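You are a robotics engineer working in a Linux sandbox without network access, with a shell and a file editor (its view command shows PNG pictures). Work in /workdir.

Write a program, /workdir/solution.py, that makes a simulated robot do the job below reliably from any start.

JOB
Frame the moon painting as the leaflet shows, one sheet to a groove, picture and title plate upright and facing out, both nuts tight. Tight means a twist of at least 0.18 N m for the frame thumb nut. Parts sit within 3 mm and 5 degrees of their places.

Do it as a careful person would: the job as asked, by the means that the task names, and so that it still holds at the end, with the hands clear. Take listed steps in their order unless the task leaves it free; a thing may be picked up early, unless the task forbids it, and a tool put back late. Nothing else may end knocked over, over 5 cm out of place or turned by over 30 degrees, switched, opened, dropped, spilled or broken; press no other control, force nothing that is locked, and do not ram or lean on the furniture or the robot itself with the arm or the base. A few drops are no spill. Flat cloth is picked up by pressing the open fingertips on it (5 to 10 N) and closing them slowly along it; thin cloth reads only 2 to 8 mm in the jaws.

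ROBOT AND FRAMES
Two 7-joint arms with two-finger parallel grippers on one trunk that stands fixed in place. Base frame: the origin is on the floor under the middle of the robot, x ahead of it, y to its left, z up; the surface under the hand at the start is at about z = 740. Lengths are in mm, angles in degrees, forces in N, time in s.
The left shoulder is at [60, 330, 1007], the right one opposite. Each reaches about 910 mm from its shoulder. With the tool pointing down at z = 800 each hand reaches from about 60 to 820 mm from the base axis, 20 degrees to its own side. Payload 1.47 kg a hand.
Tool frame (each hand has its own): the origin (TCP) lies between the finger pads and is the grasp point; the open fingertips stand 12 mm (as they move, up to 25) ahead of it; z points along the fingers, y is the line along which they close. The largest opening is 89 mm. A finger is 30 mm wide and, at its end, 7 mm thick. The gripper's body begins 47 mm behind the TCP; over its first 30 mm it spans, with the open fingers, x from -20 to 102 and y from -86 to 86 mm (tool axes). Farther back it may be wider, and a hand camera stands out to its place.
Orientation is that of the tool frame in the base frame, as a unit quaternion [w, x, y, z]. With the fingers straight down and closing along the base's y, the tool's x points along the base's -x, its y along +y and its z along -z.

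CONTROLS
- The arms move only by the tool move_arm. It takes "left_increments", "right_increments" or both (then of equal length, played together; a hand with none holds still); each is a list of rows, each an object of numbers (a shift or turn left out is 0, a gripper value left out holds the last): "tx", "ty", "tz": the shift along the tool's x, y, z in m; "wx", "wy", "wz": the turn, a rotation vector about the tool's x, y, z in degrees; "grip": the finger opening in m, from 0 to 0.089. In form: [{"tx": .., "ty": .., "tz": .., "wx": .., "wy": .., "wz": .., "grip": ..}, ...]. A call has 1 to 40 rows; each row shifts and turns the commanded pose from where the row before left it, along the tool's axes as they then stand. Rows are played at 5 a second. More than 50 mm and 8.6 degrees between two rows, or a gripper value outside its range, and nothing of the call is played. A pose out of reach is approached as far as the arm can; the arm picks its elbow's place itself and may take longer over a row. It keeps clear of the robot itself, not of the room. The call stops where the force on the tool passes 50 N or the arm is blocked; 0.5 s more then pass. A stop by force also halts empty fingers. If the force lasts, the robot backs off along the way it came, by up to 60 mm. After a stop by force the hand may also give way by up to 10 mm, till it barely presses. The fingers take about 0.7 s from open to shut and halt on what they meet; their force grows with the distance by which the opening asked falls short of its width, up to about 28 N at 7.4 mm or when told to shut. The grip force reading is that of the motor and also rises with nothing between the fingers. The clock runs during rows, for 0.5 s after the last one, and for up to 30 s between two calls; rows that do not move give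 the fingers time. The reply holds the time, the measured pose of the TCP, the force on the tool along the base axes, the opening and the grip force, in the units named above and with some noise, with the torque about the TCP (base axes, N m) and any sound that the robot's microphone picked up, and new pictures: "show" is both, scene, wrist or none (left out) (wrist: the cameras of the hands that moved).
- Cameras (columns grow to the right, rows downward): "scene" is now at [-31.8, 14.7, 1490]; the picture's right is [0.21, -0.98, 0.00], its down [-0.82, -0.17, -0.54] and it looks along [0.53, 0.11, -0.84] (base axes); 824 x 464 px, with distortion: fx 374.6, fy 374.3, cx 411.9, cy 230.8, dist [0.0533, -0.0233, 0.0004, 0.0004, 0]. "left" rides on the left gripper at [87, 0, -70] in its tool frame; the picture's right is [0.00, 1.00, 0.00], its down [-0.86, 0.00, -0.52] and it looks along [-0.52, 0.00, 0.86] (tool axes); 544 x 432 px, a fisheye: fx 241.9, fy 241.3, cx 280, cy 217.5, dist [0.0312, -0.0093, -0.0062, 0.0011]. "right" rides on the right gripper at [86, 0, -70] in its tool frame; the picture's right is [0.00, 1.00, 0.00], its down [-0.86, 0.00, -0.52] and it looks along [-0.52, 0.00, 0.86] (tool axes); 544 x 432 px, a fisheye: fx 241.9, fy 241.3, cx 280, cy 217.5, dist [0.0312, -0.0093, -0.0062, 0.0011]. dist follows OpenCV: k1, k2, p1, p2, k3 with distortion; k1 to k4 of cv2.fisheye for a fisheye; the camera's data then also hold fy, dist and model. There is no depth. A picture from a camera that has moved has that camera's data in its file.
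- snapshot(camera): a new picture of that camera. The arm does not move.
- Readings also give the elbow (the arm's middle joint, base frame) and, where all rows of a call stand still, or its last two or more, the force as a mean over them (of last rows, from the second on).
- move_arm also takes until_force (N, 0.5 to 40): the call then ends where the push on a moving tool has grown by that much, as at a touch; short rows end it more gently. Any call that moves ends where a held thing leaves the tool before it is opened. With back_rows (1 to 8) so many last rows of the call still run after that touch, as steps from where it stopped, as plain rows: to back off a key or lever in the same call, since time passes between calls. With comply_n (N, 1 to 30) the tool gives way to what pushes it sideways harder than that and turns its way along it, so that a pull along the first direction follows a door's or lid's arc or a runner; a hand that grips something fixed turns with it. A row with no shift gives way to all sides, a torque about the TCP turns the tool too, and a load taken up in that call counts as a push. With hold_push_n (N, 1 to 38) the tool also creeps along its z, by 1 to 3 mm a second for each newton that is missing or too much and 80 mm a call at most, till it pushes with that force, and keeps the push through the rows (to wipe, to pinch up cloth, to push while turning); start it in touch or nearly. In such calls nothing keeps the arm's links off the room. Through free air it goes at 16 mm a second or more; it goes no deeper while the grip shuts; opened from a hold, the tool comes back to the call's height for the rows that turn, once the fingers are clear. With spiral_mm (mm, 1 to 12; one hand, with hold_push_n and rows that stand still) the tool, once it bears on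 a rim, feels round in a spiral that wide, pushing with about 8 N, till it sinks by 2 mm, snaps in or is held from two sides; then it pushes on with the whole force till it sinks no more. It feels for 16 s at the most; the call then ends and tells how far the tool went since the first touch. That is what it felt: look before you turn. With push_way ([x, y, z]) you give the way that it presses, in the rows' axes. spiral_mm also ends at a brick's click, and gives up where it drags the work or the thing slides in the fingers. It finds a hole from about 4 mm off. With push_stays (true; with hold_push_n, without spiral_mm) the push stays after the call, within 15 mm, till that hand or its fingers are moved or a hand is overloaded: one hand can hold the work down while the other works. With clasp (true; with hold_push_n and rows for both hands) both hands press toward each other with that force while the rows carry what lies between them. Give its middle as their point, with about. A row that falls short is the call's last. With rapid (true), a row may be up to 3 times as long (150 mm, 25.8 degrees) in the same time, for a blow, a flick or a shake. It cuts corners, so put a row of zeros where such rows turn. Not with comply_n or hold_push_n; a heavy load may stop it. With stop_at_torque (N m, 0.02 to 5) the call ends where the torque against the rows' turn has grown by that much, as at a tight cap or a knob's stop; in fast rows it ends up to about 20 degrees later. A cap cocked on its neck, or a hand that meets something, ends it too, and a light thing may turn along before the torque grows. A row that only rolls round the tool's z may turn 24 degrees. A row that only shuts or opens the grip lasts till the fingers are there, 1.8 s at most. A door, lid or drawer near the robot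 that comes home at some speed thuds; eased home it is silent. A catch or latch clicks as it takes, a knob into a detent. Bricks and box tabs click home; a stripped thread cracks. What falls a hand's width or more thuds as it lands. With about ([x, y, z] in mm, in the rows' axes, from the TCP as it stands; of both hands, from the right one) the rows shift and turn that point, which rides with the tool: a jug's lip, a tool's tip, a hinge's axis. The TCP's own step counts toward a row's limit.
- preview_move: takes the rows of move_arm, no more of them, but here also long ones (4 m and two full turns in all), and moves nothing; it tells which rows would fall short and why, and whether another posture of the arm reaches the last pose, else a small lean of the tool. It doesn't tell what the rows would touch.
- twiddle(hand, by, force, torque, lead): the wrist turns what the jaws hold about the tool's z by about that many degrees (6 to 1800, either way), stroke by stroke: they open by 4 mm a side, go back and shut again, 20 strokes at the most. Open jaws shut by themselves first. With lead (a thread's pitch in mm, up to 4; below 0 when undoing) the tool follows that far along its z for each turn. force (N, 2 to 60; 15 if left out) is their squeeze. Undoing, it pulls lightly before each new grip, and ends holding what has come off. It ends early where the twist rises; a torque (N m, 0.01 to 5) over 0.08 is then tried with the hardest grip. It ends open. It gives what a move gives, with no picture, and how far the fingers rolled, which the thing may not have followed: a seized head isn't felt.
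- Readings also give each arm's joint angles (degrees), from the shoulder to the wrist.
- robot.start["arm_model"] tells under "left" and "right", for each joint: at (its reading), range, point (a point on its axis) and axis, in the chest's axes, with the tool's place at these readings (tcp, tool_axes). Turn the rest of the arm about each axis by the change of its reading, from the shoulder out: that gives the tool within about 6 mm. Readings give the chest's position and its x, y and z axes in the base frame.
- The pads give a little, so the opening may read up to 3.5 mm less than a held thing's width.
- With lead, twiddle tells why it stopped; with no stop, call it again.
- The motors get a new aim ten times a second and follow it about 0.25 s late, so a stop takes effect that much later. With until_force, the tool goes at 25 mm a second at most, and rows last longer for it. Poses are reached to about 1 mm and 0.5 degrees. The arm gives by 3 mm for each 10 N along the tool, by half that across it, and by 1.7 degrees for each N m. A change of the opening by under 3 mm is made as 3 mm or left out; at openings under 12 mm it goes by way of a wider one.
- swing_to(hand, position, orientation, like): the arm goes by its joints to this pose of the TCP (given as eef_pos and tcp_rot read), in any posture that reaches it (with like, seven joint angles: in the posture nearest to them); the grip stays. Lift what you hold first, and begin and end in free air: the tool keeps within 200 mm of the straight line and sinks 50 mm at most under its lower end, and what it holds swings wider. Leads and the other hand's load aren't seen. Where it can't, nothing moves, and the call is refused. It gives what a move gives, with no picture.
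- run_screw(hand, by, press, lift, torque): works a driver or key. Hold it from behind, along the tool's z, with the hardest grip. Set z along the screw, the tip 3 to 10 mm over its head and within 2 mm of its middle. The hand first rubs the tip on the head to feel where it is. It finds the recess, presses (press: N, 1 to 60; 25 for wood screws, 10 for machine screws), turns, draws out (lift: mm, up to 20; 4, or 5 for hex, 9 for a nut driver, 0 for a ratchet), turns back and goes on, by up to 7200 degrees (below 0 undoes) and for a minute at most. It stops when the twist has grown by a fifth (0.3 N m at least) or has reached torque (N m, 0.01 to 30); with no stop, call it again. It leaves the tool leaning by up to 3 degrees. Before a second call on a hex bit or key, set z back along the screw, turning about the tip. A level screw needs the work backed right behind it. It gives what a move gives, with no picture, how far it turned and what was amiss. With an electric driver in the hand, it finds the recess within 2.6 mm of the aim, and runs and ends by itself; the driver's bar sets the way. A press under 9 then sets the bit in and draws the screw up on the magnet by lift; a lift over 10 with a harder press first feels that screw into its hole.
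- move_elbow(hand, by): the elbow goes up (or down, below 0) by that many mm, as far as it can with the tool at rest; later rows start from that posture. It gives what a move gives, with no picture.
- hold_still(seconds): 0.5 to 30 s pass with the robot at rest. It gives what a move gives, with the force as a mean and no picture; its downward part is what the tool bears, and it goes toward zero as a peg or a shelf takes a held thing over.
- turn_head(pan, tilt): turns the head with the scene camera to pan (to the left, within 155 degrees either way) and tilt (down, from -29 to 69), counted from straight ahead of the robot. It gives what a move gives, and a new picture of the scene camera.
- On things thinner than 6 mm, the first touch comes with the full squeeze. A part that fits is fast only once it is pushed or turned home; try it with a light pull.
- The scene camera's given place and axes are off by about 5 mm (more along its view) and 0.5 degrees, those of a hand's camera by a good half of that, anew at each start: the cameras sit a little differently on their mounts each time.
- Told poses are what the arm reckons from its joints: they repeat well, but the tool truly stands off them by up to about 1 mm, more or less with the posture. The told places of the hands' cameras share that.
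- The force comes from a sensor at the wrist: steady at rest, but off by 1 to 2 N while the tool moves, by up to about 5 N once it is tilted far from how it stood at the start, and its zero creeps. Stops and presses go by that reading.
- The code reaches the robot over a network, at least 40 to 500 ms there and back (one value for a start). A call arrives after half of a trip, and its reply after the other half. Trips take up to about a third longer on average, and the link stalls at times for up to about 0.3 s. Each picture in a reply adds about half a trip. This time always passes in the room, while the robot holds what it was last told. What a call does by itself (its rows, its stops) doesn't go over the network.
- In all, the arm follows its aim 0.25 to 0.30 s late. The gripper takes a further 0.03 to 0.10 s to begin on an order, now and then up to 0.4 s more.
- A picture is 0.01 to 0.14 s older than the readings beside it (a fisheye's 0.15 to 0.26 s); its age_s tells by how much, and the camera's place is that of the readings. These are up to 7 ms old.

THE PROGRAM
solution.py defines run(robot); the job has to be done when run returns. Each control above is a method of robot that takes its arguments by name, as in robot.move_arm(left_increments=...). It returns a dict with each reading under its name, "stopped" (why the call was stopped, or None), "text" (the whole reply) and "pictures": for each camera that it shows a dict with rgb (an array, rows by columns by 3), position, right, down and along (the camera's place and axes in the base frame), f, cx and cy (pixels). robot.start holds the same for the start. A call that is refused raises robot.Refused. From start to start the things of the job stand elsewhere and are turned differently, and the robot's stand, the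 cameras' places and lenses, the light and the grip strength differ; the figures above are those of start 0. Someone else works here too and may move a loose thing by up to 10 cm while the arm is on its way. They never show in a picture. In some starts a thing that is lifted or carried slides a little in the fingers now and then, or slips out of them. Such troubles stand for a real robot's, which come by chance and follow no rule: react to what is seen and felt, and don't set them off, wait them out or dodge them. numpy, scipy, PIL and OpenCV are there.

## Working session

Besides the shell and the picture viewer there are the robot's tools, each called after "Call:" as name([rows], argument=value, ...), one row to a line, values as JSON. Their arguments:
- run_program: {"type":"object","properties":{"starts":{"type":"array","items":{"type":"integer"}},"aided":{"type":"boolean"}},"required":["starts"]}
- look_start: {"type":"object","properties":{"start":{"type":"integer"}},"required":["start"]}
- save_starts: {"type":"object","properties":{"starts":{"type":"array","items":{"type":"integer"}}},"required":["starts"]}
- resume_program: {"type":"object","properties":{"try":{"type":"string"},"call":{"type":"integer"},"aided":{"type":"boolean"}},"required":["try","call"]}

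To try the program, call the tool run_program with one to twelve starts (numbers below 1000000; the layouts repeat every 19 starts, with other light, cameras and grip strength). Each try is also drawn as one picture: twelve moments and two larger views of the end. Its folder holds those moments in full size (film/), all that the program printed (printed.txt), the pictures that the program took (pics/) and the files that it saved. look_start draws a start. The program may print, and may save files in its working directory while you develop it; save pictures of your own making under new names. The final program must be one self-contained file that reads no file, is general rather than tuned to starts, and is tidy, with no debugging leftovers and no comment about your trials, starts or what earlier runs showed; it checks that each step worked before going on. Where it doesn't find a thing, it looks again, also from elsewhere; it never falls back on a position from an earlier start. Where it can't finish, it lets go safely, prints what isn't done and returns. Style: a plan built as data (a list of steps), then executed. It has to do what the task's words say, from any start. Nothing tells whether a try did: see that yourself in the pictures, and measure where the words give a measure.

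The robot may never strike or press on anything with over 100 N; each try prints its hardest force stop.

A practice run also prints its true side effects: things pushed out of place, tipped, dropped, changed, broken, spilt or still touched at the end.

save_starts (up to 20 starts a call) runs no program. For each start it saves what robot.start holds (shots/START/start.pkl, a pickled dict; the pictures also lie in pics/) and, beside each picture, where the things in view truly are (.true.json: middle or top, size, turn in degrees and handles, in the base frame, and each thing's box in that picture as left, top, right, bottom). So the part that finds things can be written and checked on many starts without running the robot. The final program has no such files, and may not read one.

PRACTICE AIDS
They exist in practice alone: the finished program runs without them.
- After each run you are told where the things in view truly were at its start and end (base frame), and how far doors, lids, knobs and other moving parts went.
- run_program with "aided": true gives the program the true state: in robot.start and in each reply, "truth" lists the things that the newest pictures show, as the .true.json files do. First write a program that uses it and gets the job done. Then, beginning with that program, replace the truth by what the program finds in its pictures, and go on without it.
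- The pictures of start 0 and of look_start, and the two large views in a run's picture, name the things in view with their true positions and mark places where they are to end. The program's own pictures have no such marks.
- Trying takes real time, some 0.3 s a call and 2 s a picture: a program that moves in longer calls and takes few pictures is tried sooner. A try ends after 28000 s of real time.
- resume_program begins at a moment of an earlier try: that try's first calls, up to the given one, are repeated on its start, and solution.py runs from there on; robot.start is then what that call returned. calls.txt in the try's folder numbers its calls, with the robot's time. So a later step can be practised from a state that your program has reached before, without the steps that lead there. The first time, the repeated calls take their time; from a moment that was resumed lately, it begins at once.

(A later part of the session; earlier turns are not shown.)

```bash
cd /workdir; for s in 117 126 119; do echo "=== $s"; grep -n "DROP rail" -A400 runs/046_start$s/log.txt | grep -v "foot/\|check_sides\|NO MOVE\|swin\|move 2  p" | cut -c1-230 | head -24; done; grep -h "passed its limit" -B6 runs/046_start117/log.txt runs/046_start126/log.txt| grep -v "foot/\|check_sides\|NO MOVE" | cut -c1-230; tail -32 runs/046_start119/log.txt | grep "File"
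```

```text
=== 117
398:[171] DROP rail -80.6539442344997 -7.996471987734905 85
399-[171] SAY top rail: INJECTED; looking again.
404-[198] FOUND [('rail', [-47.0, -8.0, 7.0], 0, True)] missing ['nut']
405-[224] FOUND [('rail', [-47.0, -8.0, 7.0], 0, True), ('nut', [-59.0, 145.0, 7.0], 0, True)] missing ['nut']
406-[251] FOUND [('rail', [-47.0, -8.0, 7.0], 0, True), ('nut', [-59.0, 145.0, 7.0], 0, True), ('nut', [-151.0, -109.0, 7.0], 0, True)] missing []
411-[253] SLIDE? rail at [-79.9  -7.6   6.7] tilt 0
413-[256]   t711 l move 23 until_=3 p [394.7 196.6 790.4] F [ 0.   0.2 -0.2] T [-0.01, 0.0, 0.0] op 0.0 elb 1300 stopped in row 21: TOUCH 
414-[257]   t713 l move 7 hold_p=5.0 p [363.9 196.4 789.8] F [-1.1  0.3  5.7] T [0.04, 0.03, 0.01] op 0.0 elb 1303  
415-[258] SLID True to [-109.9   -7.6    6.9]
420-[272] NEAR rail True v [87, 88, 89, 90] at [-47.   -7.9   7.2] tilt 0 err [ 0.4  0.6 -0.8] /0
424-[272] SLIDE? rail at [-79.7  -7.3   7.1] tilt 0
426-[275]   t782 l move 23 until_=3 p [394.9 195.9 790.3] F [0.4 0.3 0.2] T [-0.03, 0.06, 0.0] op 0.0 elb 1300 stopped in row 22: TOUCH 
427-[276]   t784 l move 7 hold_p=5.0 p [363.2 197.1 787.3] F [ 0.3  0.3 -0.5] T [-0.04, 0.05, 0.01] op 0.0 elb 1303  
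428-[277] SLID True to [-109.7   -7.3    6.9]
433-[291] NEAR rail True v [91, 92, 93, 94] at [-46.6  -8.3   7.1] tilt 0 err [-0.3  0.2 -0.8] /0
437-[291] SLIDE? rail at [-79.3  -7.6   7. ] tilt 0
439-[294]   t847 l move 23 until_=3 p [395.4 195.8 790.3] F [0.2 0.6 0.3] T [-0.1, 0.04, 0.01] op 0.0 elb 1300 stopped in row 22: TOUCH 
440-[295]   t849 l move 7 hold_p=5.0 p [365.8 196.5 790.5] F [-1.   2.4  9.8] T [-0.02, 0.04, 0.04] op 0.0 elb 1303  
441-[296] SLID True to [-109.3   -7.6    6.9]
446-[310] NEAR rail True v [95, 96, 97, 98] at [-46.6  -8.2   7.1] tilt 0 err [-0.2  0.4 -0.9] /0
450-[310] SLIDE? rail at [-79.3  -7.5   7. ] tilt 0
452-[313]   t913 l move 23 until_=3 p [395.  196.8 790.2] F [ 0.5  0.9 -0.2] T [-0.12, 0.07, 0.02] op 0.0 elb 1300 stopped in row 22: TOUCH 
453-[314]   t915 l move 7 hold_p=5.0 p [365.3 196.7 789.9] F [-1.2  1.1  7.6] T [-0.2, 0.07, 0.03] op 0.0 elb 1303  
454-[315] SLID True to [-109.3   -7.5    6.9]
=== 126
252:[294] DROP rail -66.67993462776394 -2.6002292665372515 100
253-[294] SAY top rail: INJECTED; looking again.
258-[321] FOUND [('rail', [-36.0, -4.0, 7.0], 0, True), ('nut', [5.0, 179.0, 7.0], 0, True), ('nut', [137.0, -33.0, 7.0], 0, True)] missing []
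262-[321] SLIDE? rail at [-67.2  -4.2   7. ] tilt 0
264-[324]   t883 r move 23 until_=3 p [344.1 250.8 790.1] F [-0.5  1.3 -0.7] T [-0.21, -0.05, 0.0] op 0.0 elb 1146 stopped in row 21: TOUCH 
265-[325]   t886 r move 11 hold_p=5.0 p [294.2 252.3 781.9] F [-0.8  1.3 -0.9] T [-0.19, -0.09, 0.0] op 0.0 elb 1158  
266-[326] SLID True to [-117.2   -4.2    7.1]
269-[334]   t923 l move 27  p [293.6 252.6 823. ] F [ 0.  -0.3 -0.1] T [0.05, 0.01, 0.01] op 88.8 elb 996  
271-[336]   t925 l move 1 show=wrist p [293.6 252.6 823.4] F [ 0.1 -0.3 -0.2] T [0.05, 0.02, 0.01] op 88.8 elb 996  
273-[339] fitted RAIL v [102, 101] sup 0.16 n 110 d [ 0.4 -0.2 -0.3] 3.6 
274-[339] fitted RAIL v [102, 101] sup 0.11 n 97 d [-1.1  0.5  0.6] 1.1 
275-[339] fitted RAIL v [102, 101] sup 0.09 n 96 d [0.6 0.3 0.4] 1.3 
276-[339] fitted RAIL v [102, 101] sup 0.05 n 140 d [0.4 0.3 0.1] 1.0 
277-[339] fitted RAIL v [102, 101] sup 0.07 n 141 d [-1.1  0.7 -1.4] 1.3 
278-[339] fitted RAIL v [102, 101] sup 0.08 n 123 d [1.  0.7 0.3] 1.7 
279-[339] fitted RAIL v [102, 101] sup 0.04 n 180 d [0.8 0.5 0.5] 2.0 
280-[339] fitted RAIL v [102, 101] sup 0.07 n 84 d [-0.3 -0.2  0.2] 1.2 
281-[339] fitted RAIL v [102, 101] sup 0.07 n 97 d [-0.3 -0.4 -0.3] 0.8 
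282-[339] fitted RAIL v [102, 101] sup 0.07 n 133 d [-0.2  0.3  0.2] 1.3 
283-[339] fitted RAIL v [102, 101] sup 0.08 n 155 d [-0.3  0.4 -0.9] 0.6 
284-[339] fitted RAIL v [102, 101] sup 0.06 n 91 d [-0.  -0.1 -0. ] 0.9 
285-[339] fitted RAIL v [102, 101] sup 0.08 n 118 d [0.5 0.5 0.3] 1.4 
286-[339] fitted RAIL v [102, 101] sup 0.10 n 128 d [-0.8 -0.2  0.2] 0.8 
287-[339] fitted RAIL v [102, 101] sup 0.04 n 169 d [ 0.5 -0.4  0. ] 0.6 
=== 119
373:[148] DROP rail -68.69542886657075 -6.463094729446793 100
374-[148] SAY top rail: INJECTED; looking again.
380-[176] fitted NUT v [43, 49, 48] sup 0.47 n 439 d [-5.2  0.2 -0.8] 1.2 err [-6.9  0.1 -2.3] tilt 25.9/73
381-[176] fitted NUT v [43, 49, 48] sup 0.46 n 438 d [-4.8  0.4 -0.2] 4.0 err [-6.2 -0.3 -1.7] tilt 28.3/73
382-[176] fitted NUT v [43, 49, 48] sup 0.43 n 427 d [-4.  -0.8 -1. ] 6.4 err [-4.8 -1.9 -2.6] tilt 30.2/73
383-[176] fitted NUT v [43, 49, 48] sup 0.40 n 431 d [ 2.2  0.5 -1.6] 6.2 err [ 2.1 -0.4 -3.1] tilt 27.9/73
384-[176] fitted NUT v [43, 49, 48] sup 0.43 n 442 d [ 2.2  0.4 -2.1] 15.6 err [ 2.6 -0.  -3.6] tilt 39.6/73
385-[176] fitted NUT v [43, 49, 48] sup 0.37 n 439 d [ 1.5  0.2 -0.1] 14.6 err [ 1.9  0.5 -1.6] tilt 39.6/73
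386-[176] fitted NUT v [43, 49, 48] sup 0.33 n 431 d [-1.   0.6 -1.3] 2.1 err [-1.1  1.4 -2.8] tilt 23.6/73
387-[176] fitted NUT v [43, 49, 48] sup 0.44 n 437 d [-4.8  0.7 -0.8] 5.3 err [-5.6  1.6 -2.3] tilt 27.1/73
388-[176] fitted NUT v [43, 49, 48] sup 0.48 n 433 d [-5.1 -0.2 -0.3] 2.4 err [-6.5  0.4 -1.8] tilt 27.1/73
389-[176] fitted NUT v [43, 49, 48] sup 0.44 n 322 d [ 1.5  0.3 -2.7] 0.9 err [-1.   0.2 -3.6] tilt 50.9/73
390-[176] fitted NUT v [43, 49, 48] sup 0.43 n 345 d [ 1.6 -0.8 -4. ] 3.3 err [-0.5 -2.1 -4.8] tilt 54.1/73
391-[176] fitted NUT v [43, 49, 48] sup 0.39 n 449 d [-3.6  0.2 -0.1] 6.0 err [-4.5 -1.8 -0.9] tilt 45.3/73
392-[176] fitted NUT v [43, 49, 48] sup 0.41 n 435 d [-4.1 -0.4 -1.7] 5.4 err [-3.7 -2.2 -2.5] tilt 46.6/73
393-[176] fitted NUT v [43, 49, 48] sup 0.64 n 279 d [-2.1  0.5  0.1] 12.6 err [-0.8 -0.3 -0.7] tilt 60.5/73
394-[176] fitted NUT v [43, 49, 48] sup 0.58 n 300 d [-2.6  0.5 -1.1] 10.0 err [-1.4  1.1 -1.9] tilt 59.0/73
395-[176] fitted NUT v [43, 49, 48] sup 0.43 n 405 d [-4.2  1.5 -1.4] 2.4 err [-3.9  3.1 -2.3] tilt 52.8/73
396-[176] fitted NUT v [43, 49, 48] sup 0.43 n 465 d [-4.7  0.6  0. ] 7.3 err [-5.6  2.4 -0.8] tilt 46.2/73
397-[176] fitted NUT v [43, 49, 48] sup 0.47 n 341 d [ 3.1  0.2 -2.8] 3.6 err [ 1.   1.4 -3.6] tilt 50.1/73
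398-[176] fitted NUT v [43, 49, 48] sup 0.50 n 460 d [-3.7  0.3 -1.6] 2.7 err [-6.7  0.2 -1.4] tilt 78.6/73
399-[176] fitted NUT v [43, 49, 48] sup 0.43 n 393 d [ 0.6 -0.3 -0.9] 4.5 err [-1.8 -2.  -0.8] tilt 76.3/73
400-[176] fitted NUT v [43, 49, 48] sup 0.38 n 400 d [-5.2 -0.2 -1.1] 5.4 err [-6.2 -2.7 -0.9] tilt 71.6/73
401-[176] fitted NUT v [43, 49, 48] sup 0.41 n 386 d [-3.3 -0.6 -0.9] 4.6 err [-2.7 -2.8 -0.7] tilt 74.1/73
[710] SLIDE? rail at [-75.7  -7.6   7. ] tilt 0
[711]   t2286 l move 2  p [368.6 196.5 904.9] F [ 1.3  1.4 -0.8] T [-0.19, 0.2, 0.01] op 0.0 elb 1122  
[713]   t2298 l move 23 until_=3 p [398.7 194.8 790.5] F [ 1.6  1.4 -0.6] T [-0.2, 0.24, 0.0] op 0.0 elb 1295 stopped in row 22: TOUCH 
[714]   t2300 l move 7 hold_p=5.0 p [376.9 195.2 790.2] F [ 1.7  1.3 -0.9] T [-0.19, 0.26, 0.01] op 0.0 elb 1295 stopped in row 7: the force on the tool passed its limit at 50 N (the readings are from after the stop) 
--
[749] SLIDE? rail at [-75.5  -7.5   7. ] tilt 0
[750]   t2421 l move 2  p [368.5 197.2 905.6] F [ 1.2  1.3 -0.9] T [-0.19, 0.17, 0.01] op 0.0 elb 1239  
[752]   t2433 l move 23 until_=3 p [398.9 196.3 790.3] F [ 0.9  1.2 -0.7] T [-0.17, 0.13, 0.01] op 0.0 elb 1300 stopped in row 21: TOUCH 
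[753]   t2435 l move 7 hold_p=5.0 p [379.1 196.8 790.2] F [0.  1.4 1.8] T [-0.17, 0.16, 0.01] op 0.0 elb 1302 stopped in row 7: the force on the tool passed its limit at 50 N (the readings are from after the stop) 
--
[547] FOUND [('rail', [-35.0, -4.0, 7.0], 0, True), ('nut', [5.0, 179.0, 7.0], 0, True), ('nut', [137.0, -33.0, 7.0], 0, True)] missing []
[547] SLIDE? rail at [-65.9  -3.9   6.9] tilt 0
[548]   t1623 l move 2  p [ 280.7  569.8 1096.2] F [0.1 0.  0.1] T [0.0, 0.02, 0.01] op 0.0 elb 1043  
[551]   t1642 l move 23 until_=3 p [342.3 250.5 790.5] F [-0.3  1.3  2.9] T [0.0, 0.13, 0.01] op 0.0 elb 1300 stopped in row 22: the force on the tool passed its limit at 50 N (the readings are from after the stop) 
[551] SAY top rail: the left hand did not get to its pose stopped in row 22 (left hand): the force on the tool passed its limit at 50 N (the readings are from after the stop); the commanded pose is now the measured one; looking ag
  File "solution.py", line 2351, in execute
  File "solution.py", line 2168, in attempt
  File "solution.py", line 1789, in inspect
  File "solution.py", line 2461, in find_near
  File "solution.py", line 1591, in find_near
  File "solution.py", line 1559, in find_coloured
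  File "solution.py", line 778, in pin_down
  File "solution.py", line 2396, in locate
  File "solution.py", line 723, in locate
  File "solution.py", line 511, in __init__
```

```bash
cd /workdir && for s in 124 120; do echo "=== $s"; grep -n "DROP rail" -A900 runs/046_start$s/log.txt | grep -v "foot/\|check_sides\|NO MOVE\|swin\|move 2  p\|fitted \|^[0-9]*-\[[0-9]*\] sight " | cut -c1-200 | head -60; done
```

```text
=== 124
119:[140] DROP rail -61.31003630028337 -0.00032058760432995825 100
120-[140] SAY top rail: INJECTED; looking again.
126-[168] FOUND [('rail', [-79.0, -1.0, 7.0], 0, True), ('nut', [26.0, -155.0, 7.0], 0, True), ('nut', [25.0, 140.0, 7.0], 0, True)] missing []
127-[169] TAKE rail left lean 0>0 slant 0 op 64  w 40 cost 0.0 at [-78.5  -1.5   6.7] tilt 0 to [ 38.2  -0.2 135. ] t0 cpu 28
130-[174]   t459 l move 7 until_=5 p [404.2 130.7 778.8] F [0.2 0.  0. ] T [0.02, 0.02, 0.0] op 64.0 elb 1289  
133-[179]   t468 l move 3 until_=4 p [401.5 131.5 941.5] F [ 0.1  0.  -0.6] T [0.01, 0.0, 0.0] op 40.1 elb 1301  
135-[180] held v 52 sup 0.83 n 122 x1 d [0.2 0.5 0.2] [ 0.  -0.4 -0.1] err [-0.7  0.4  0.2] tilt 0.3/180
136-[182]   t474 l move 13 until_=3.5 p [522.  129.5 921.6] F [-0.1  0.2  0.1] T [-0.03, 0.02, 0.04] op 40.1 elb 1287 stopped in row 10: TOUCH 
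137-[183]   t475 l move 3 hold_p=8.0 p [522.1 129.5 921.6] F [-4.   2.   9.1] T [0.06, 0.12, 0.04] op 40.1 elb 1287  
138-[184]   t478 l move 3 hold_p=6.0 spiral=2.5 p [520.9 129.  914.4] F [ 0.1  0.2 -0.4] T [-0.04, 0.03, 0.0] op 40.1 elb 1287 stopped in row 3: it sank and bears again, or is held from two sides 
139-[185]   t480 l move 4 until_=10 p [522.2 130.2 908.2] F [-2.7  1.2  4.2] T [-0.25, 0.11, 0.05] op 40.1 elb 1286  
140-[185] LOWER rail True aim [0. 0.] at [0.4 0.3 1. ] turn [-0.3 -0.1 -0. ]
147-[188] shows_seated RAIL v [53] sup 0.89 n 121 d [0.2 0.1 0.2] 0.1 err [-0.1  0.9  1.1] tilt 0.1/180
148-[188] TAKE nut left lean 15>15 slant 0 op 46  w 26 cost 0.7 at [  25.7 -155.     7. ] tilt 0 to [ 38.4  83.6 155.3] t0 cpu 31
151-[193]   t496 l move 7 until_=5 p [502.2 -28.2 782.1] F [ 0.2 -0.2 -0.2] T [0.04, 0.02, 0.01] op 46.0 elb 1213  
155-[198] DROP nut -28.085096274633187 10.442804102018684 155
156-[198] SAY left nut: INJECTED; looking again.
162-[225] FOUND [('nut', [4.0, 10.0, 30.0], 9, False), ('nut', [25.0, 140.0, 7.0], 0, False)] missing []
221-[239] NEAR nut True v [68, 69, 70, 71] at [ 4.6 11.2 29.5] tilt 9 err [ 1.  -0.3  1.2] /0
225-[249] NEAR nut True v [72, 73, 74] at [ 24.6 140.1   6.9] tilt 0 err [-0.   0.3  0.5] /0
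226-[249] TAKE nut left lean 15>15 slant 0 op 46  w 26 cost 0.7 at [ 24.6 140.1   6.9] tilt 0 to [ 38.5  83.4 155.5] t0 cpu 40
229-[254]   t671 l move 7 until_=5 p [510.6 275.8 782.8] F [-0.3  0.1 -0.5] T [-0.02, -0.06, 0.02] op 46.0 elb 1273  
232-[260]   t685 l move 3 until_=4 p [520.1 207.3 946.5] F [ 0.2 -0.3 -0.4] T [0.05, 0.01, 0.02] op 25.6 elb 1299  
246-[261] held v 77 sup 0.73 n 73 x1 d [ 1.5  0.3 -0.4] [-0.   0.1  0. ] err [-0.2  0.7  0.4] tilt 0.2/1
247-[262]   t688 l move 7 until_=3.5 p [520.4 209.  934.3] F [ 0.2 -0.4 -0.7] T [0.06, 0.0, 0.02] op 25.6 elb 1298 stopped in row 7: TOUCH 
248-[263]   t690 l move 3 hold_p=8.0 p [521.  208.8 931.1] F [-4.3  1.5  8.9] T [0.12, 0.13, 0.01] op 25.6 elb 1298  
249-[263] LOWER nut True aim [-0. -0.] at [0.2 0.1 0.7] turn [-0.   0.2  0.2]
264-[266] shows_seated NUT v [78] sup 0.76 n 74 d [-0.2  0.4  0.1] 0.1 err [-0.4  0.4  1. ] tilt 0.1/0
269-[281] FLAT plate True v [79, 80, 81, 82] at [-115.3 -189.4   15.3] normal 89 stand err [-0.1  0.   1. ] tilt 1/0
270-[281] ORIENT plate [0.22] tilt 1/0 facing 1.0
271-[281] NEAR plate True v [79, 80, 81, 82] at [-115.3 -189.4   15.3] tilt 1 err [-0.1  0.   1. ] /0
272-[281] TAKE plate right lean 30>30 slant 0 op 80  w 60 cost 0.0 at [-115.3 -189.4   15.3] tilt 1 to [-1.7 -0.9 27.3] t0 cpu 43
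274-[284] stand plate [83] sup [1.0, 1.0, 1.0] d [-0.  -0.1 -0.1] err [-0.1 -0.   0.9] tilt 0.1/0
275-[286]   t764 r move 7 until_=5 p [362.2 -57.6 790.5] F [ 0.8  0.7 -2.2] T [-0.08, -0.08, -0.05] op 80.0 elb 1269  
276-[287] stand plate [84] sup [0.91, 0.94, 0.77] d [-0.2  0.1  0.3] err [-0.3  0.1  1.2] tilt 0.5/0
277-[288]   t766 r move 1 until_=5 p [362.1 -57.6 790.5] F [ 0.9  0.5 -2.4] T [-0.07, -0.09, -0.04] op 80.0 elb 1270  
280-[292] DROP plate -66.48936462094431 -10.991348300895591 20
281-[292] SAY title plate: INJECTED; looking again.
288-[320] ORIENT plate [] tilt 180/0 facing 1.0
289-[320] FOUND [('nut', [5.0, 10.0, 30.0], 9, False), ('plate', [-36.0, -12.0, 11.0], 180, False)] missing []
293-[331] FLAT plate True v [97, 98, 99] at [-35.6 -12.5  11.8] normal 88  err [ 0.4 -0.3  1.5] tilt 178/0
294-[331] ORIENT plate [0.2] tilt 2/0 facing 1.0
295-[331] NEAR plate True v [97, 98, 99] at [-35.6 -12.5  11.8] tilt 2 err [ 0.4 -0.3  1.5] /0
296-[331] TAKE plate right lean 28>30 slant 0 op 80  w 60 cost 0.0 at [-35.6 -12.5  11.8] tilt 2 to [-1.5 -0.3 27.7] t0 cpu 48
299-[336]   t907 r move 7 until_=5 p [445.3 119.1 787.8] F [ 1.2  0.5 -2.4] T [-0.06, -0.03, -0.05] op 80.0 elb 1232  
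302-[341]   t914 r move 3 until_=4 p [479.5 130.4 823.3] F [ 1.1  0.7 -1.6] T [-0.06, -0.01, -0.04] op 60.0 elb 1232 stopped in row 3: TOUCH 
304-[343] held v 102 sup 0.67 n 73 x18 d [6. 0. 9.] [-0.   0.1  0. ] err [ -7.1 -12.1   6.8] tilt 0.2/0
305-[344]   t918 r move 4 until_=4 p [480.1 130.3 841.5] F [ 1.1  0.7 -2.4] T [-0.1, -0.02, -0.07] op 60.0 elb 1238  
315-[345] held v 103 sup 0.46 n 71 x18 d [ 0.2 -0.   0. ] [ 0.  0. -0.] err [ -6.5 -11.7  14.6] tilt 0.3/0
316-[346]   t921 r move 7 until_=3.5 p [479.9 130.2 823.1] F [ 1.   0.7 -1.4] T [-0.06, -0.03, -0.04] op 60.0 elb 1232  
317-[346] LOWER plate True aim [0. 0.] at [-0.1  0.1 -2.4] turn [ 0.1 -0.2 -0. ]
320-[349] shows_seated PLATE v [104] sup 0.49 n 50 d [1.2 0.4 2. ] 0.2 err [ -4.9 -11.4   0.4] tilt 0.1/0
321-[350] END real 812 cpu 49 pics 105
=== 120
261:[135] DROP rail -64.1865044388186 1.589192600358757 100
262-[135] SAY top rail: INJECTED; looking again.
322-[162] FOUND [('rail', [-58.0, 3.0, 7.0], 0, True), ('nut', [168.0, -55.0, -1.0], 52, False), ('nut', [-49.0, 162.0, 7.0], 0, True)] missing []
323-[163] TAKE rail left lean 0>0 slant 0 op 50  w 40 cost 1.0 at [-57.7   3.1   6.8] tilt 0 to [ 38.5   0.1 135. ] t0 cpu 45
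326-[168]   t458 l move 7 until_=5 p [428.5 165.9 776.1] F [0.2 0.1 0.4] T [0.0, 0.03, -0.01] op 50.0 elb 1288  
329-[173]   t467 l move 3 until_=4 p [405.  163.8 939.1] F [-0.3  0.1 -0.2] T [0.0, -0.04, -0.01] op 39.9 elb 1304  
331-[174] held v 52 sup 0.85 n 131 x1 d [-0.2  0.2  0. ] [-0.  -0.6  0.1] err [ 0.8 -0.2 -1.7] tilt 0.4/1
332-[176]   t472 l move 13 until_=3.5 p [525.3 165.5 930. ] F [-0.2  0.1 -0.5] T [-0.01, -0.02, -0.02] op 39.9 elb 1292 stopped in row 5: TOUCH 
333-[177]   t474 l move 3 hold_p=8.0 p [525.2 165.5 923.7] F [-0.3  0.  -0.1] T [0.01, -0.05, -0.01] op 39.9 elb 1292  
334-[178]   t476 l move 8 until_=10 p [525.5 165.2 918.5] F [-0.2  0.4  0.9] T [-0.09, 0.05, -0.01] op 39.9 elb 1291 stopped in row 6: TOUCH 
335-[179]   t477 l move 3 hold_p=8.0 p [525.6 165.3 916.7] F [-2.4  1.3  4.8] T [-0.31, 0.07, 0.0] op 39.9 elb 1291  
336-[180]   t479 l move 5 until_=10 p [525.5 164.6 911.1] F [-0.3 -0.3  0. ] T [0.03, -0.05, -0.01] op 39.9 elb 1290 stopped in row 5: TOUCH 
337-[180] LOWER rail False aim [0. 0.] at [ 0.2 -0.3  6.6] turn [ 0.6  0.  -0. ]
338-[182]   t486 l move 11 until_=4 p [405.3 163.1 940.5] F [-0.3  0.  -0.1] T [0.01, -0.05, -0.01] op 39.9 elb 1304  
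352-[183] held v 53 sup 0.66 n 135 x18 d [-5.   0.   0.3] [-0.   3.4  0. ] err [ 0.   4.2 -3.5] tilt 2.9/4
353-[184]   t489 l move 3 until_=4 p [405.8 157.5 940.2] F [-0.3  0.  -0.1] T [0.0, -0.05, -0.01] op 39.9 elb 1304  
367-[185] held v 54 sup 0.75 n 146 x1 d [ 0.3 -0.1  0.4] [ 0.   1.3 -0. ] err [ 0.6  4.3 -2.9] tilt 1.0/1
368-[186]   t491 l move 3 until_=4 p [405.4 157.1 939.9] F [-0.1  0.3 -0.1] T [-0.04, -0.01, -0.02] op 39.9 elb 1304  
382-[187] held v 55 sup 0.75 n 146 x1 d [-0.  -0.  -0.2] [-0.   0.2 -0. ] err [ 0.5  4.3 -3.4] tilt 0.1/0
383-[189]   t497 l move 13 until_=3.5 p [524.9 159.1 929. ] F [-0.3  0.1  0.6] T [-0.02, -0.02, -0.02] op 39.9 elb 1290 stopped in row 6: TOUCH 
384-[190]   t499 l move 3 hold_p=8.0 p [525.1 159.1 929. ] F [-1.3  1.5  6.7] T [0.03, -0.01, -0.01] op 39.9 elb 1290  
385-[191]   t504 l move 3 hold_p=6.0 spiral=2.5 p [525.8 163.3 917. ] F [ 0.  -0.1 -0.2] T [0.02, 0.0, -0.01] op 39.9 elb 1288 stopped in row 3: it sank and bears again, or is held from two sides 
386-[192]   t506 l move 5 until_=10 p [525.4 162.4 904. ] F [-2.4  3.3  2.4] T [-0.15, 0.03, -0.03] op 39.9 elb 1287  
387-[192] LOWER rail True aim [-0.6  0.7] at [ 0.4  4.  -0.5] turn [-0.  -0.2  0. ]
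398-[195] shows_seated RAIL v [56] sup 0.88 n 121 d [ 0.1 -0.5 -0.3] 0.3 err [ 0.6 -0.1 -2.4] tilt 0.3/0
458-[207] NEAR nut True v [57, 58, 59, 60] at [169.1 -55.   -1. ] tilt 53 err [ 0.3 -0.4 -2. ] /52
459-[207] TAKE nut left lean 0>0 slant 0 op 46  w 26 cost 0.0 at [-49.1 162.2   7.1] tilt 0 to [ 39.6  83.  154.9] t0 cpu 52
462-[212]   t562 l move 7 until_=5 p [435.  325.8 778.2] F [0.3 0.3 0.1] T [-0.04, 0.06, -0.01] op 46.4 elb 1295  
466-[217] DROP nut -34.04153487675839 -37.09101133019113 85
467-[217] SAY left nut: INJECTED; looking again.
701-[244] FOUND [('nut', [-1.0, -36.0, 30.0], 12, False), ('nut', [169.0, -55.0, -1.0], 52, False)] missing []
706-[259] NEAR nut True v [75, 76, 77, 78] at [ -1.1 -37.6   7. ] tilt 180 []
722-[271] NEAR nut True v [79, 80, 81, 82] at [169.5 -55.8   0.9] tilt 53 err [ 0.7 -1.2 -0.1] /52
729-[273] SLIDE? nut at [-32.  -37.3   6.6] tilt 180
730-[273] SLID False to [-32.  -37.3   6.6]
731-[273] SAY left nut: the nut cannot be taken where it is; looking again.
916-[298] FOUND [('nut', [-1.0, -36.0, 30.0], 14, False), ('nut', [169.0, -55.0, -0.0], 53, False)] missing []
975-[313] NEAR nut True v [95, 96, 97, 98] at [ -1.7 -37.7  29.1] tilt 8 err [ 0.3 -1.2 -1.8] /0
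991-[325] NEAR nut True v [99, 100, 101, 102] at [169.1 -55.1  -1.1] tilt 53 err [ 0.3 -0.5 -2. ] /52
992-[325] TAKE nut left lean 28>30 slant 0 op 46  w 26 cost 1.4 at [ -1.7 -37.7  29.1] tilt 8 to [ 39.4  83.4 155.5] t0 cpu 119
995-[330]   t978 l move 7 until_=5 p [473.3 125.4 802.7] F [-0.2  0.4  0.4] T [-0.07, 0.03, -0.04] op 46.0 elb 1283  
998-[335]   t988 l move 3 until_=4 p [517.2 235.3 944. ] F [ 0.1 -0.1  0. ] T [-0.03, 0.06, 0.0] op 26.0 elb 1301  
1012-[336] held v 105 sup 0.61 n 84 x3 d [ 1.7  0.  -1. ] [-0.  -0.1  0. ] err [ 2.1  1.5 -1.8] tilt 0.2/6
1013-[337]   t991 l move 7 until_=3.5 p [517.8 237.5 929.1] F [-0.3  0.   1.1] T [-0.01, -0.04, 0.01] op 25.6 elb 1300 stopped in row 7: TOUCH 
1014-[337] LOWER nut True aim [0. 0.] at [0.1 0.2 1. ] turn [-0.2  0.  -0.1]
1017-[340] shows_seated NUT v [106] sup 0.80 n 76 d [0.4 0.7 0.2] 0.2 err [ 1.1  0.6 -1.8] tilt 0.2/0
1022-[355] FLAT plate True v [107, 108, 109, 110] at [-115.3 -190.7   15.7] normal 88 stand err [ 0.5 -0.3 -1.3] tilt 2/0
1023-[355] ORIENT plate [0.21] tilt 2/0 facing 1.0
1024-[355] NEAR plate True v [107, 108, 109, 110] at [-115.3 -190.7   15.7] tilt 2 err [ 0.5 -0.3 -1.3] /0
1025-[355] TAKE plate right lean 30>30 slant 0 op 80  w 60 cost 0.0 at [-115.3 -190.7   15.7] tilt 2 to [-0.9 -1.2 27. ] t0 cpu 122
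1027-[358] stand plate [111] sup [0.98, 0.97, 0.95] d [ 0.6  1.3 -0. ] err [ 1.1  1.  -1.3] tilt 0.0/0
1028-[360]   t1068 r move 7 until_=5 p [371.9 -27.1 789.7] F [ 0.5 -0.3 -0.4] T [0.06, 0.04, 0.05] op 80.0 elb 1285  
1029-[361] stand plate [112] sup [0.94, 0.94, 0.97] d [ 0.5  0.1 -0.1] err [ 1.6  1.1 -1.4] tilt 4.0/0
1032-[365] DROP plate -67.44555294366464 13.631906124976027 20
1033-[365] SAY title plate: INJECTED; looking again.
1150-[392] ORIENT plate [0.05] tilt 9/0 facing 1.0
1151-[392] FOUND [('nut', [169.0, -55.0, -1.0], 53, False), ('plate', [-38.0, 12.0, 14.0], 9, False)] missing []
1156-[405] FLAT plate True v [125, 126, 127, 128] at [-37.4  12.4  12. ] normal 86  err [ 0.7  0.1 -1. ] tilt 4/0
1157-[405] ORIENT plate [0.18] tilt 4/0 facing 1.0
1158-[405] NEAR plate True v [125, 126, 127, 128] at [-37.4  12.4  12. ] tilt 4 err [ 0.7  0.1 -1. ] /0
```

```bash
cd /workdir && ls && ls src dev /tmp/src_ctx14a /tmp/src_ctx13b && diff -r src /tmp/src_ctx14a | head -200; cat dev/build.sh
```

```text
__pycache__
dev
lay.py
pics
runs
shots
solution.py
src
start0
/tmp/src_ctx13b:
00_head.py
10_geometry.py
20_things.py
25_gripper.py
30_vision.py
35_board.py
40_search.py
45_parts.py
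47_flats.py
50_hand.py
55_grasps.py
60_scene.py
70_job.py
80_steps.py
90_plan.py

/tmp/src_ctx14a:
00_head.py
10_geometry.py
20_things.py
25_gripper.py
30_vision.py
35_board.py
40_search.py
45_parts.py
47_flats.py
50_hand.py
55_grasps.py
60_scene.py
70_job.py
80_steps.py
90_plan.py

dev:
build.sh
cal1.pkl
cal1.py
cal2.py
drift.py
dv.py
e1.py
e2.py
e3.py
e4.py
ed.py
fake.py
fing.py
geo.py
gt_0.pkl
gt_23.pkl
lg.sh
lib0.py
mont.py
scene_19.pkl
scene_20.pkl
scene_21.pkl
scene_23.pkl
scene_24.pkl
scene_25.pkl
scene_26.pkl
scene_27.pkl
scene_30.pkl
scene_33.pkl
scene_34.pkl
scene_35.pkl
t72.py
t_aims.py
t_board.py
t_cal.py
t_cal2.py
t_cal3.py
t_col.py
t_dead.py
t_faint.py
t_fallen.py
t_flats.py
t_flip.py
t_flip2.py
t_flip3.py
t_glass.py
t_glass2.py
t_groove.py
t_held.py
t_heldnut.py
t_heldnut2.py
t_inner.py
t_leaf.py
t_maps.py
t_model.py
t_names.py
t_near.py
t_nomove.py
t_nut.py
t_nutaim.py
t_nutpic.py
t_pane.py
t_pane2.py
t_parts.py
t_plan.py
t_plate.py
t_rail.py
t_railnear.py
t_rim.py
t_rim2.py
t_scene.py
t_search.py
t_sheetstat.py
t_sheetstat2.py
t_side.py
t_sides.py
t_tint.py
t_told.py
t_told2.py
t_top.py
t_track.py
t_track2.py
t_v.py
v1.py
x_aside.py
x_dead.py
x_drop.py
x_flip.py
x_log.py
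x_noise.py
x_phys.py
x_phys2.py
x_phys3.py
x_probe.py
x_slip.py
x_steps.py
x_survey.py
xlib.py

src:
00_head.py
10_geometry.py
20_things.py
25_gripper.py
30_vision.py
35_board.py
40_search.py
45_parts.py
47_flats.py
50_hand.py
55_grasps.py
60_scene.py
70_job.py
80_steps.py
90_plan.py
diff -r src/60_scene.py /tmp/src_ctx14a/60_scene.py
98,103d97
<     def space_round(self, part, poses):
<         """For each pose of a part, how far it is from other things and from hanging over the board's edge."""
<         corners = part.shape.outline.points @ poses[:, :3, :3].transpose(0, 2, 1) + poses[:, None, :3, 3]
<         to_edge = (BOARD.high - np.abs(BOARD.at(self.board).local(corners)))[..., :2].min((1, 2))
<         return np.minimum(clearance(poses, [part.shape], self.obstacles(part), 70.0), to_edge + 7)
< 
diff -r src/70_job.py /tmp/src_ctx14a/70_job.py
333a334
>             corners = place(poses[0], part.shape.outline.points) + spots[:, None]
335c336,337
<             room = scene.space_round(part, poses)
---
>             to_edge = (BOARD.high - np.abs(BOARD.at(scene.board).local(corners)))[..., :2].min((1, 2))
>             room = np.minimum(clearance(poses, [part.shape], scene.obstacles(part), 70.0), to_edge + 7)
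376,409c378
<         if part.shape is SHEET or not self.slide_out(part):
<             raise Missed(part, 'cannot be taken where it is')
< 
<     def slides(self, part):
<         """Ways to slide a part to where it has more space: the cost, the hand, its first pose and the shifts."""
<         top = part.pose[:3, 3] + Z * (part.shape.half / (np.abs(part.pose[2, :3]) + 1e-6)).min()
<         for yaw, length in itertools.product(range(0, 360, 30), (30, 50, 70)):
<             way = pose(self.scene.foot[:3, :3], top) @ turn(Z, yaw)
<             shifts = np.array([shift(*along * way[:3, 0]) for along in range(0, length + 1, 5)])
<             space = self.scene.space_round(part, shifts @ raised(part.pose, 1))
<             landed = self.scene.space_round(part, laid_flat(part.shape, shifts[-1] @ part.pose, self.scene.board)[None])
<             if landed[0] < max(space[0], 0) + 15 or space.min() < min(space[0], 4) - 0.5:
<                 continue
<             for leaning, roll in itertools.product((0, 20, 40), range(0, 360, 90)):
<                 tool = way @ turn(Y, leaning) @ pointing_down(0, 0, 0, roll)
<                 tool = tool @ shift(*np.sign(tool[2, :3].round(2)) * (15, 7.5, tip_reach(0)))   # its lowest edge leads
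<                 if self.room(shifts @ raised(tool, 1), part, 0, 40).min() > 2:
<                     for hand in self.hands:
<                         yield hand.effort(shifts @ tool).max() + length / 20 - landed[0] / 8, hand, tool, shifts
< 
<     def slide_out(self, part):
<         """Press the shut fingertips on a part that is hemmed in and slide it out. False if there is no way."""
<         for cost, hand, tool, shifts in sorted(self.slides(part), key=lambda slide: slide[0])[:20]:
<             above = backed_off(tool, 40)
<             if cost < np.inf and hand.can_visit([above, tool, shifts[-1] @ tool]):
<                 hand.grip(0)
<                 if self.travel(hand, above):
<                     hand.touch(raised(tool, -5), 3, 2)
<                     hand.press(5, list(shifts @ hand.aim))
<                     part.pose = part.left_at = laid_flat(part.shape, shifts[-1] @ part.pose, self.scene.board)
<                     part.sure = False
<                     self.withdraw(hand)
<                     return True
<         return False
---
>         raise Missed(part, 'cannot be taken where it is')
diff -r src/80_steps.py /tmp/src_ctx14a/80_steps.py
35,36c35,36
<     hover is the height over the seat at which it is lined up. aside is the shift along the foot's x
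<     with which the hand's camera sees the foot past the part.
---
>     hover is the height over the seat at which it is lined up. aside is how far behind that the hand has to be
>     for its camera to see the frame past the part.
diff -r src/90_plan.py /tmp/src_ctx14a/90_plan.py
10c10
<     Insert('top rail', 'rail', shift(FRAME_X, 0, SIDE_TOP + 7), hover=35, turns=(0, 180), aside=-120),
---
>     Insert('top rail', 'rail', shift(FRAME_X, 0, SIDE_TOP + 7), hover=35, turns=(0, 180), aside=55),
#!/bin/bash
# build.sh [extra files]: concatenate the sources into solution.py
cd /workdir; cat src/*.py "$@" > solution.py; python3 -m py_compile solution.py && wc -l solution.py
```

```bash
cd /workdir && cp -r src /tmp/src_ctx14_slide && cp /tmp/src_ctx14a/60_scene.py src/60_scene.py && cp /tmp/src_ctx14a/70_job.py src/70_job.py && diff -r src /tmp/src_ctx14a; grep -n "nearest_views" src/*.py; cat src/40_search.py
```

```text
diff -r src/80_steps.py /tmp/src_ctx14a/80_steps.py
35,36c35,36
<     hover is the height over the seat at which it is lined up. aside is the shift along the foot's x
<     with which the hand's camera sees the foot past the part.
---
>     hover is the height over the seat at which it is lined up. aside is how far behind that the hand has to be
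>     for its camera to see the frame past the part.
diff -r src/90_plan.py /tmp/src_ctx14a/90_plan.py
10c10
<     Insert('top rail', 'rail', shift(FRAME_X, 0, SIDE_TOP + 7), hover=35, turns=(0, 180), aside=-120),
---
>     Insert('top rail', 'rail', shift(FRAME_X, 0, SIDE_TOP + 7), hover=35, turns=(0, 180), aside=55),
src/45_parts.py:32:def nearest_views(views, T, count):
src/60_scene.py:140:            near = nearest_views(views, part.pose, 8)
src/60_scene.py:179:            near = nearest_views(views, levelled(part.pose, self.board[2, 3]), len(views) // 2)
src/60_scene.py:226:                T, support = pin_down(shape, rough, nearest_views(views, rough, 6), self.blockers(), self.board)
src/60_scene.py:309:            near = nearest_views(views, side.pose, 6)
# ---------------------------------------------------------------- searching for loose things by colour

def tints(view, board):
    """Each pixel's redness, yellowness and lightness, relative to the board's colour in this picture."""
    points = place(board, grid(np.arange(-150, 151, 10), np.arange(-390, 391, 10), [0]).reshape(-1, 3))
    logs = np.log(cv2.GaussianBlur(view.rgb.astype(np.float32), (0, 0), 0.6) + 6)
    seen = sample(logs, view.project(points[view.shows(points)]))
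    if len(seen) < 20:
        seen = logs[view.valid > 0]
    warmth = seen[:, 0] - seen[:, 1]
    red, green, blue = np.moveaxis(logs - np.median(seen[warmth <= np.percentile(warmth, 60)], 0), 2, 0)
    return red - green, green - blue, green


def walnut(redness, yellowness, lightness):
    brown = ramp(redness, 0.06, 0.13) * ramp(redness - yellowness, -0.05, 0.01) * ramp(lightness, 0.25, 0.08)
    return np.maximum(brown, ramp(lightness, -0.8, -1.2) * ramp(redness, 0.0, 0.08))


def brass(redness, yellowness, lightness):
    return np.maximum(ramp(yellowness - 1.5 * redness, 0.04, 0.2), 0.6 * ramp(lightness - redness, 0.4, 0.55))


def paper(redness, yellowness, lightness):
    return ramp(lightness, 0.05, 0.25) * ramp(redness + yellowness, 0.33, 0.24)


class Search:
    """Where a colour shows in the views. The known boxes are left out, and nothing can lie in a solid one."""

    def __init__(self, views, colour, board, known=(), solid=()):
        self.views, self.board, self.known, self.maps = views, board, [*known, *solid], []
        self.chance = np.random.default_rng(0)
        for view in views:
            clear = view.without(known)
            self.maps.append(np.dstack([colour(*tints(view, board)) * clear, clear]).astype(np.float32))

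    def share(self, points):
        """For each point, the share of the views that show the colour there."""
        total = sum(sample(image, view.project(points)) for view, image in zip(self.views, self.maps))
        return total[..., 0] / (total[..., 1] + 0.3)

    def contrast(self, shape, poses, depth):
        """For each pose of a shape, how much more of the colour lies just inside its outline than outside."""
        points, _, first, second = np.split(shape.outline.rows, 4, axis=1)
        out = depth * unit(first + second)
        inner = place(shape.T, shape.local(points - out).clip(shape.low + 1, shape.high - 1))
        turns, centres = poses[:, :3, :3], poses[:, :3, 3]
        probes = np.float32(np.stack([inner, points + out])[:, None] @ turns.transpose(0, 2, 1) + centres[:, None])
        total, count = np.zeros((2, len(poses)))
        for view, image in zip(self.views, self.maps):
            eyes = ((view.eye - centres)[:, None] @ turns)[:, 0]
            a, b = (eyes @ normal.T > (normal * points).sum(1) for normal in (first, second))
            i, j = np.nonzero(a != b)
            inside, outside = sample(image, view.project(probes[:, i, j]))
            weight = inside[:, 1] * (200 / np.linalg.norm(eyes, axis=1))[i]
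            total += np.bincount(i, weight * (inside[:, 0] - outside[:, 0] - 0.3 * (1 - outside[:, 1])), len(poses))
            count += np.bincount(i, weight, len(poses))
        return total / (count + 0.25 * len(points))

    def climb(self, shape, poses, spread, depth):
        """The pose of most contrast that random steps from these lead to, with that contrast."""
        def merits(depth):
            overlap = -clearance(poses, [shape], self.known, 0) if self.known else 0
            return self.contrast(shape, poses, depth) - ramp(overlap, 4, 20)

        for scale in (1.0, 0.8, 0.6, 0.45, 0.3, 0.2, 0.15):
            poses = poses[np.repeat(np.argsort(-merits(max(depth * scale, 2.5)))[:int(3 + 22 * scale)], 16)]
            steps = self.chance.normal(0, scale, (len(poses), 6)) * spread * (np.arange(len(poses)) % 16 > 0)[:, None]
            poses = poses @ [nudge(step) for step in steps]
        scores = merits(2.5)
        return float(scores.max()), poses[scores.argmax()]

    def resting_poses(self, shape, places):
        """Poses in which a shape may rest at the places: most on a face or an edge, on the frame, board or table."""
        count, chance = len(places), self.chance
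        angles = np.c_[chance.uniform(0, 360, count), chance.uniform(-30, 90, count).clip(0),
                       90 * chance.integers(0, 2, count)]
        angles[::4, 1] = 90
        poses = np.tile(np.eye(4), (count, 1, 1))
        poses[:, :3, :3] = Rotation.from_euler('ZYZ', angles, degrees=True).as_matrix()
        high_up = places[:, 2] > self.board[2, 3] + SIDE_TOP
        grounds = np.where(high_up, RAIL_TOP, BOARD.low[2] * chance.integers(0, 2, count))
        poses[:, 2, 3] = self.board[2, 3] + grounds - lowest(shape, poses)
        poses[:, :2, 3] = places[:, :2]
        poses[::5, :3, :3], poses[::5, :3, 3] = Rotation.random(len(poses[::5]), chance).as_matrix(), places[::5]
        return poses

    def rough_poses(self, shape, region):
        """Poses of a shape, each with its contrast, from the places in the region that are fullest of the colour."""
        half, size = shape.half, np.clip(shape.half.min(), 5, 10)
        cell, levers = 0.7 * min(size, 6.0), np.sqrt(half @ half - half ** 2)
        points = place(region.T, grid(*[np.arange(a, b, cell) for a, b in zip(region.low, region.high)]))
        weights = ndimage.uniform_filter(self.share(points) ** 4, 3).astype(float).clip(0)
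        points, weights = points[weights > 0.003], weights[weights > 0.003]
        for box in self.known:
            weights *= box.gap(points) > 5
        while weights.max(initial=0) > 0.03:
            away = np.linalg.norm(points - points[weights.argmax()], axis=1)
            near = weights * (away < half.max() + 10)
            poses = self.resting_poses(shape, self.chance.choice(points, 3000, p=near / near.sum()))
            contrast, T = self.climb(shape, poses, np.r_[2 + half / 7, 290 / levers], 0.6 * size)
            yield contrast, T
            weights[(shape.at(T).gap(points) < 12) | (away < 20)] = 0
            weights[near > 0] *= 0.5


def find_leaflet(views, board):
    """The pose of the leaflet, which stands beyond the board. None if it is not seen."""
    search = Search(views, paper, board)
    places = grid(np.arange(170, 430, 20), np.arange(-300, 301, 30), [BOARD.low[2]], np.arange(-40, 41, 10))
    poses = board @ [level(*where) for where in places.reshape(-1, 4)]
    score, T = search.climb(LEAFLET, poses, vec(8, 12, 0, 0, 0, 4), 20)
    return T if score > 0.15 else None
```

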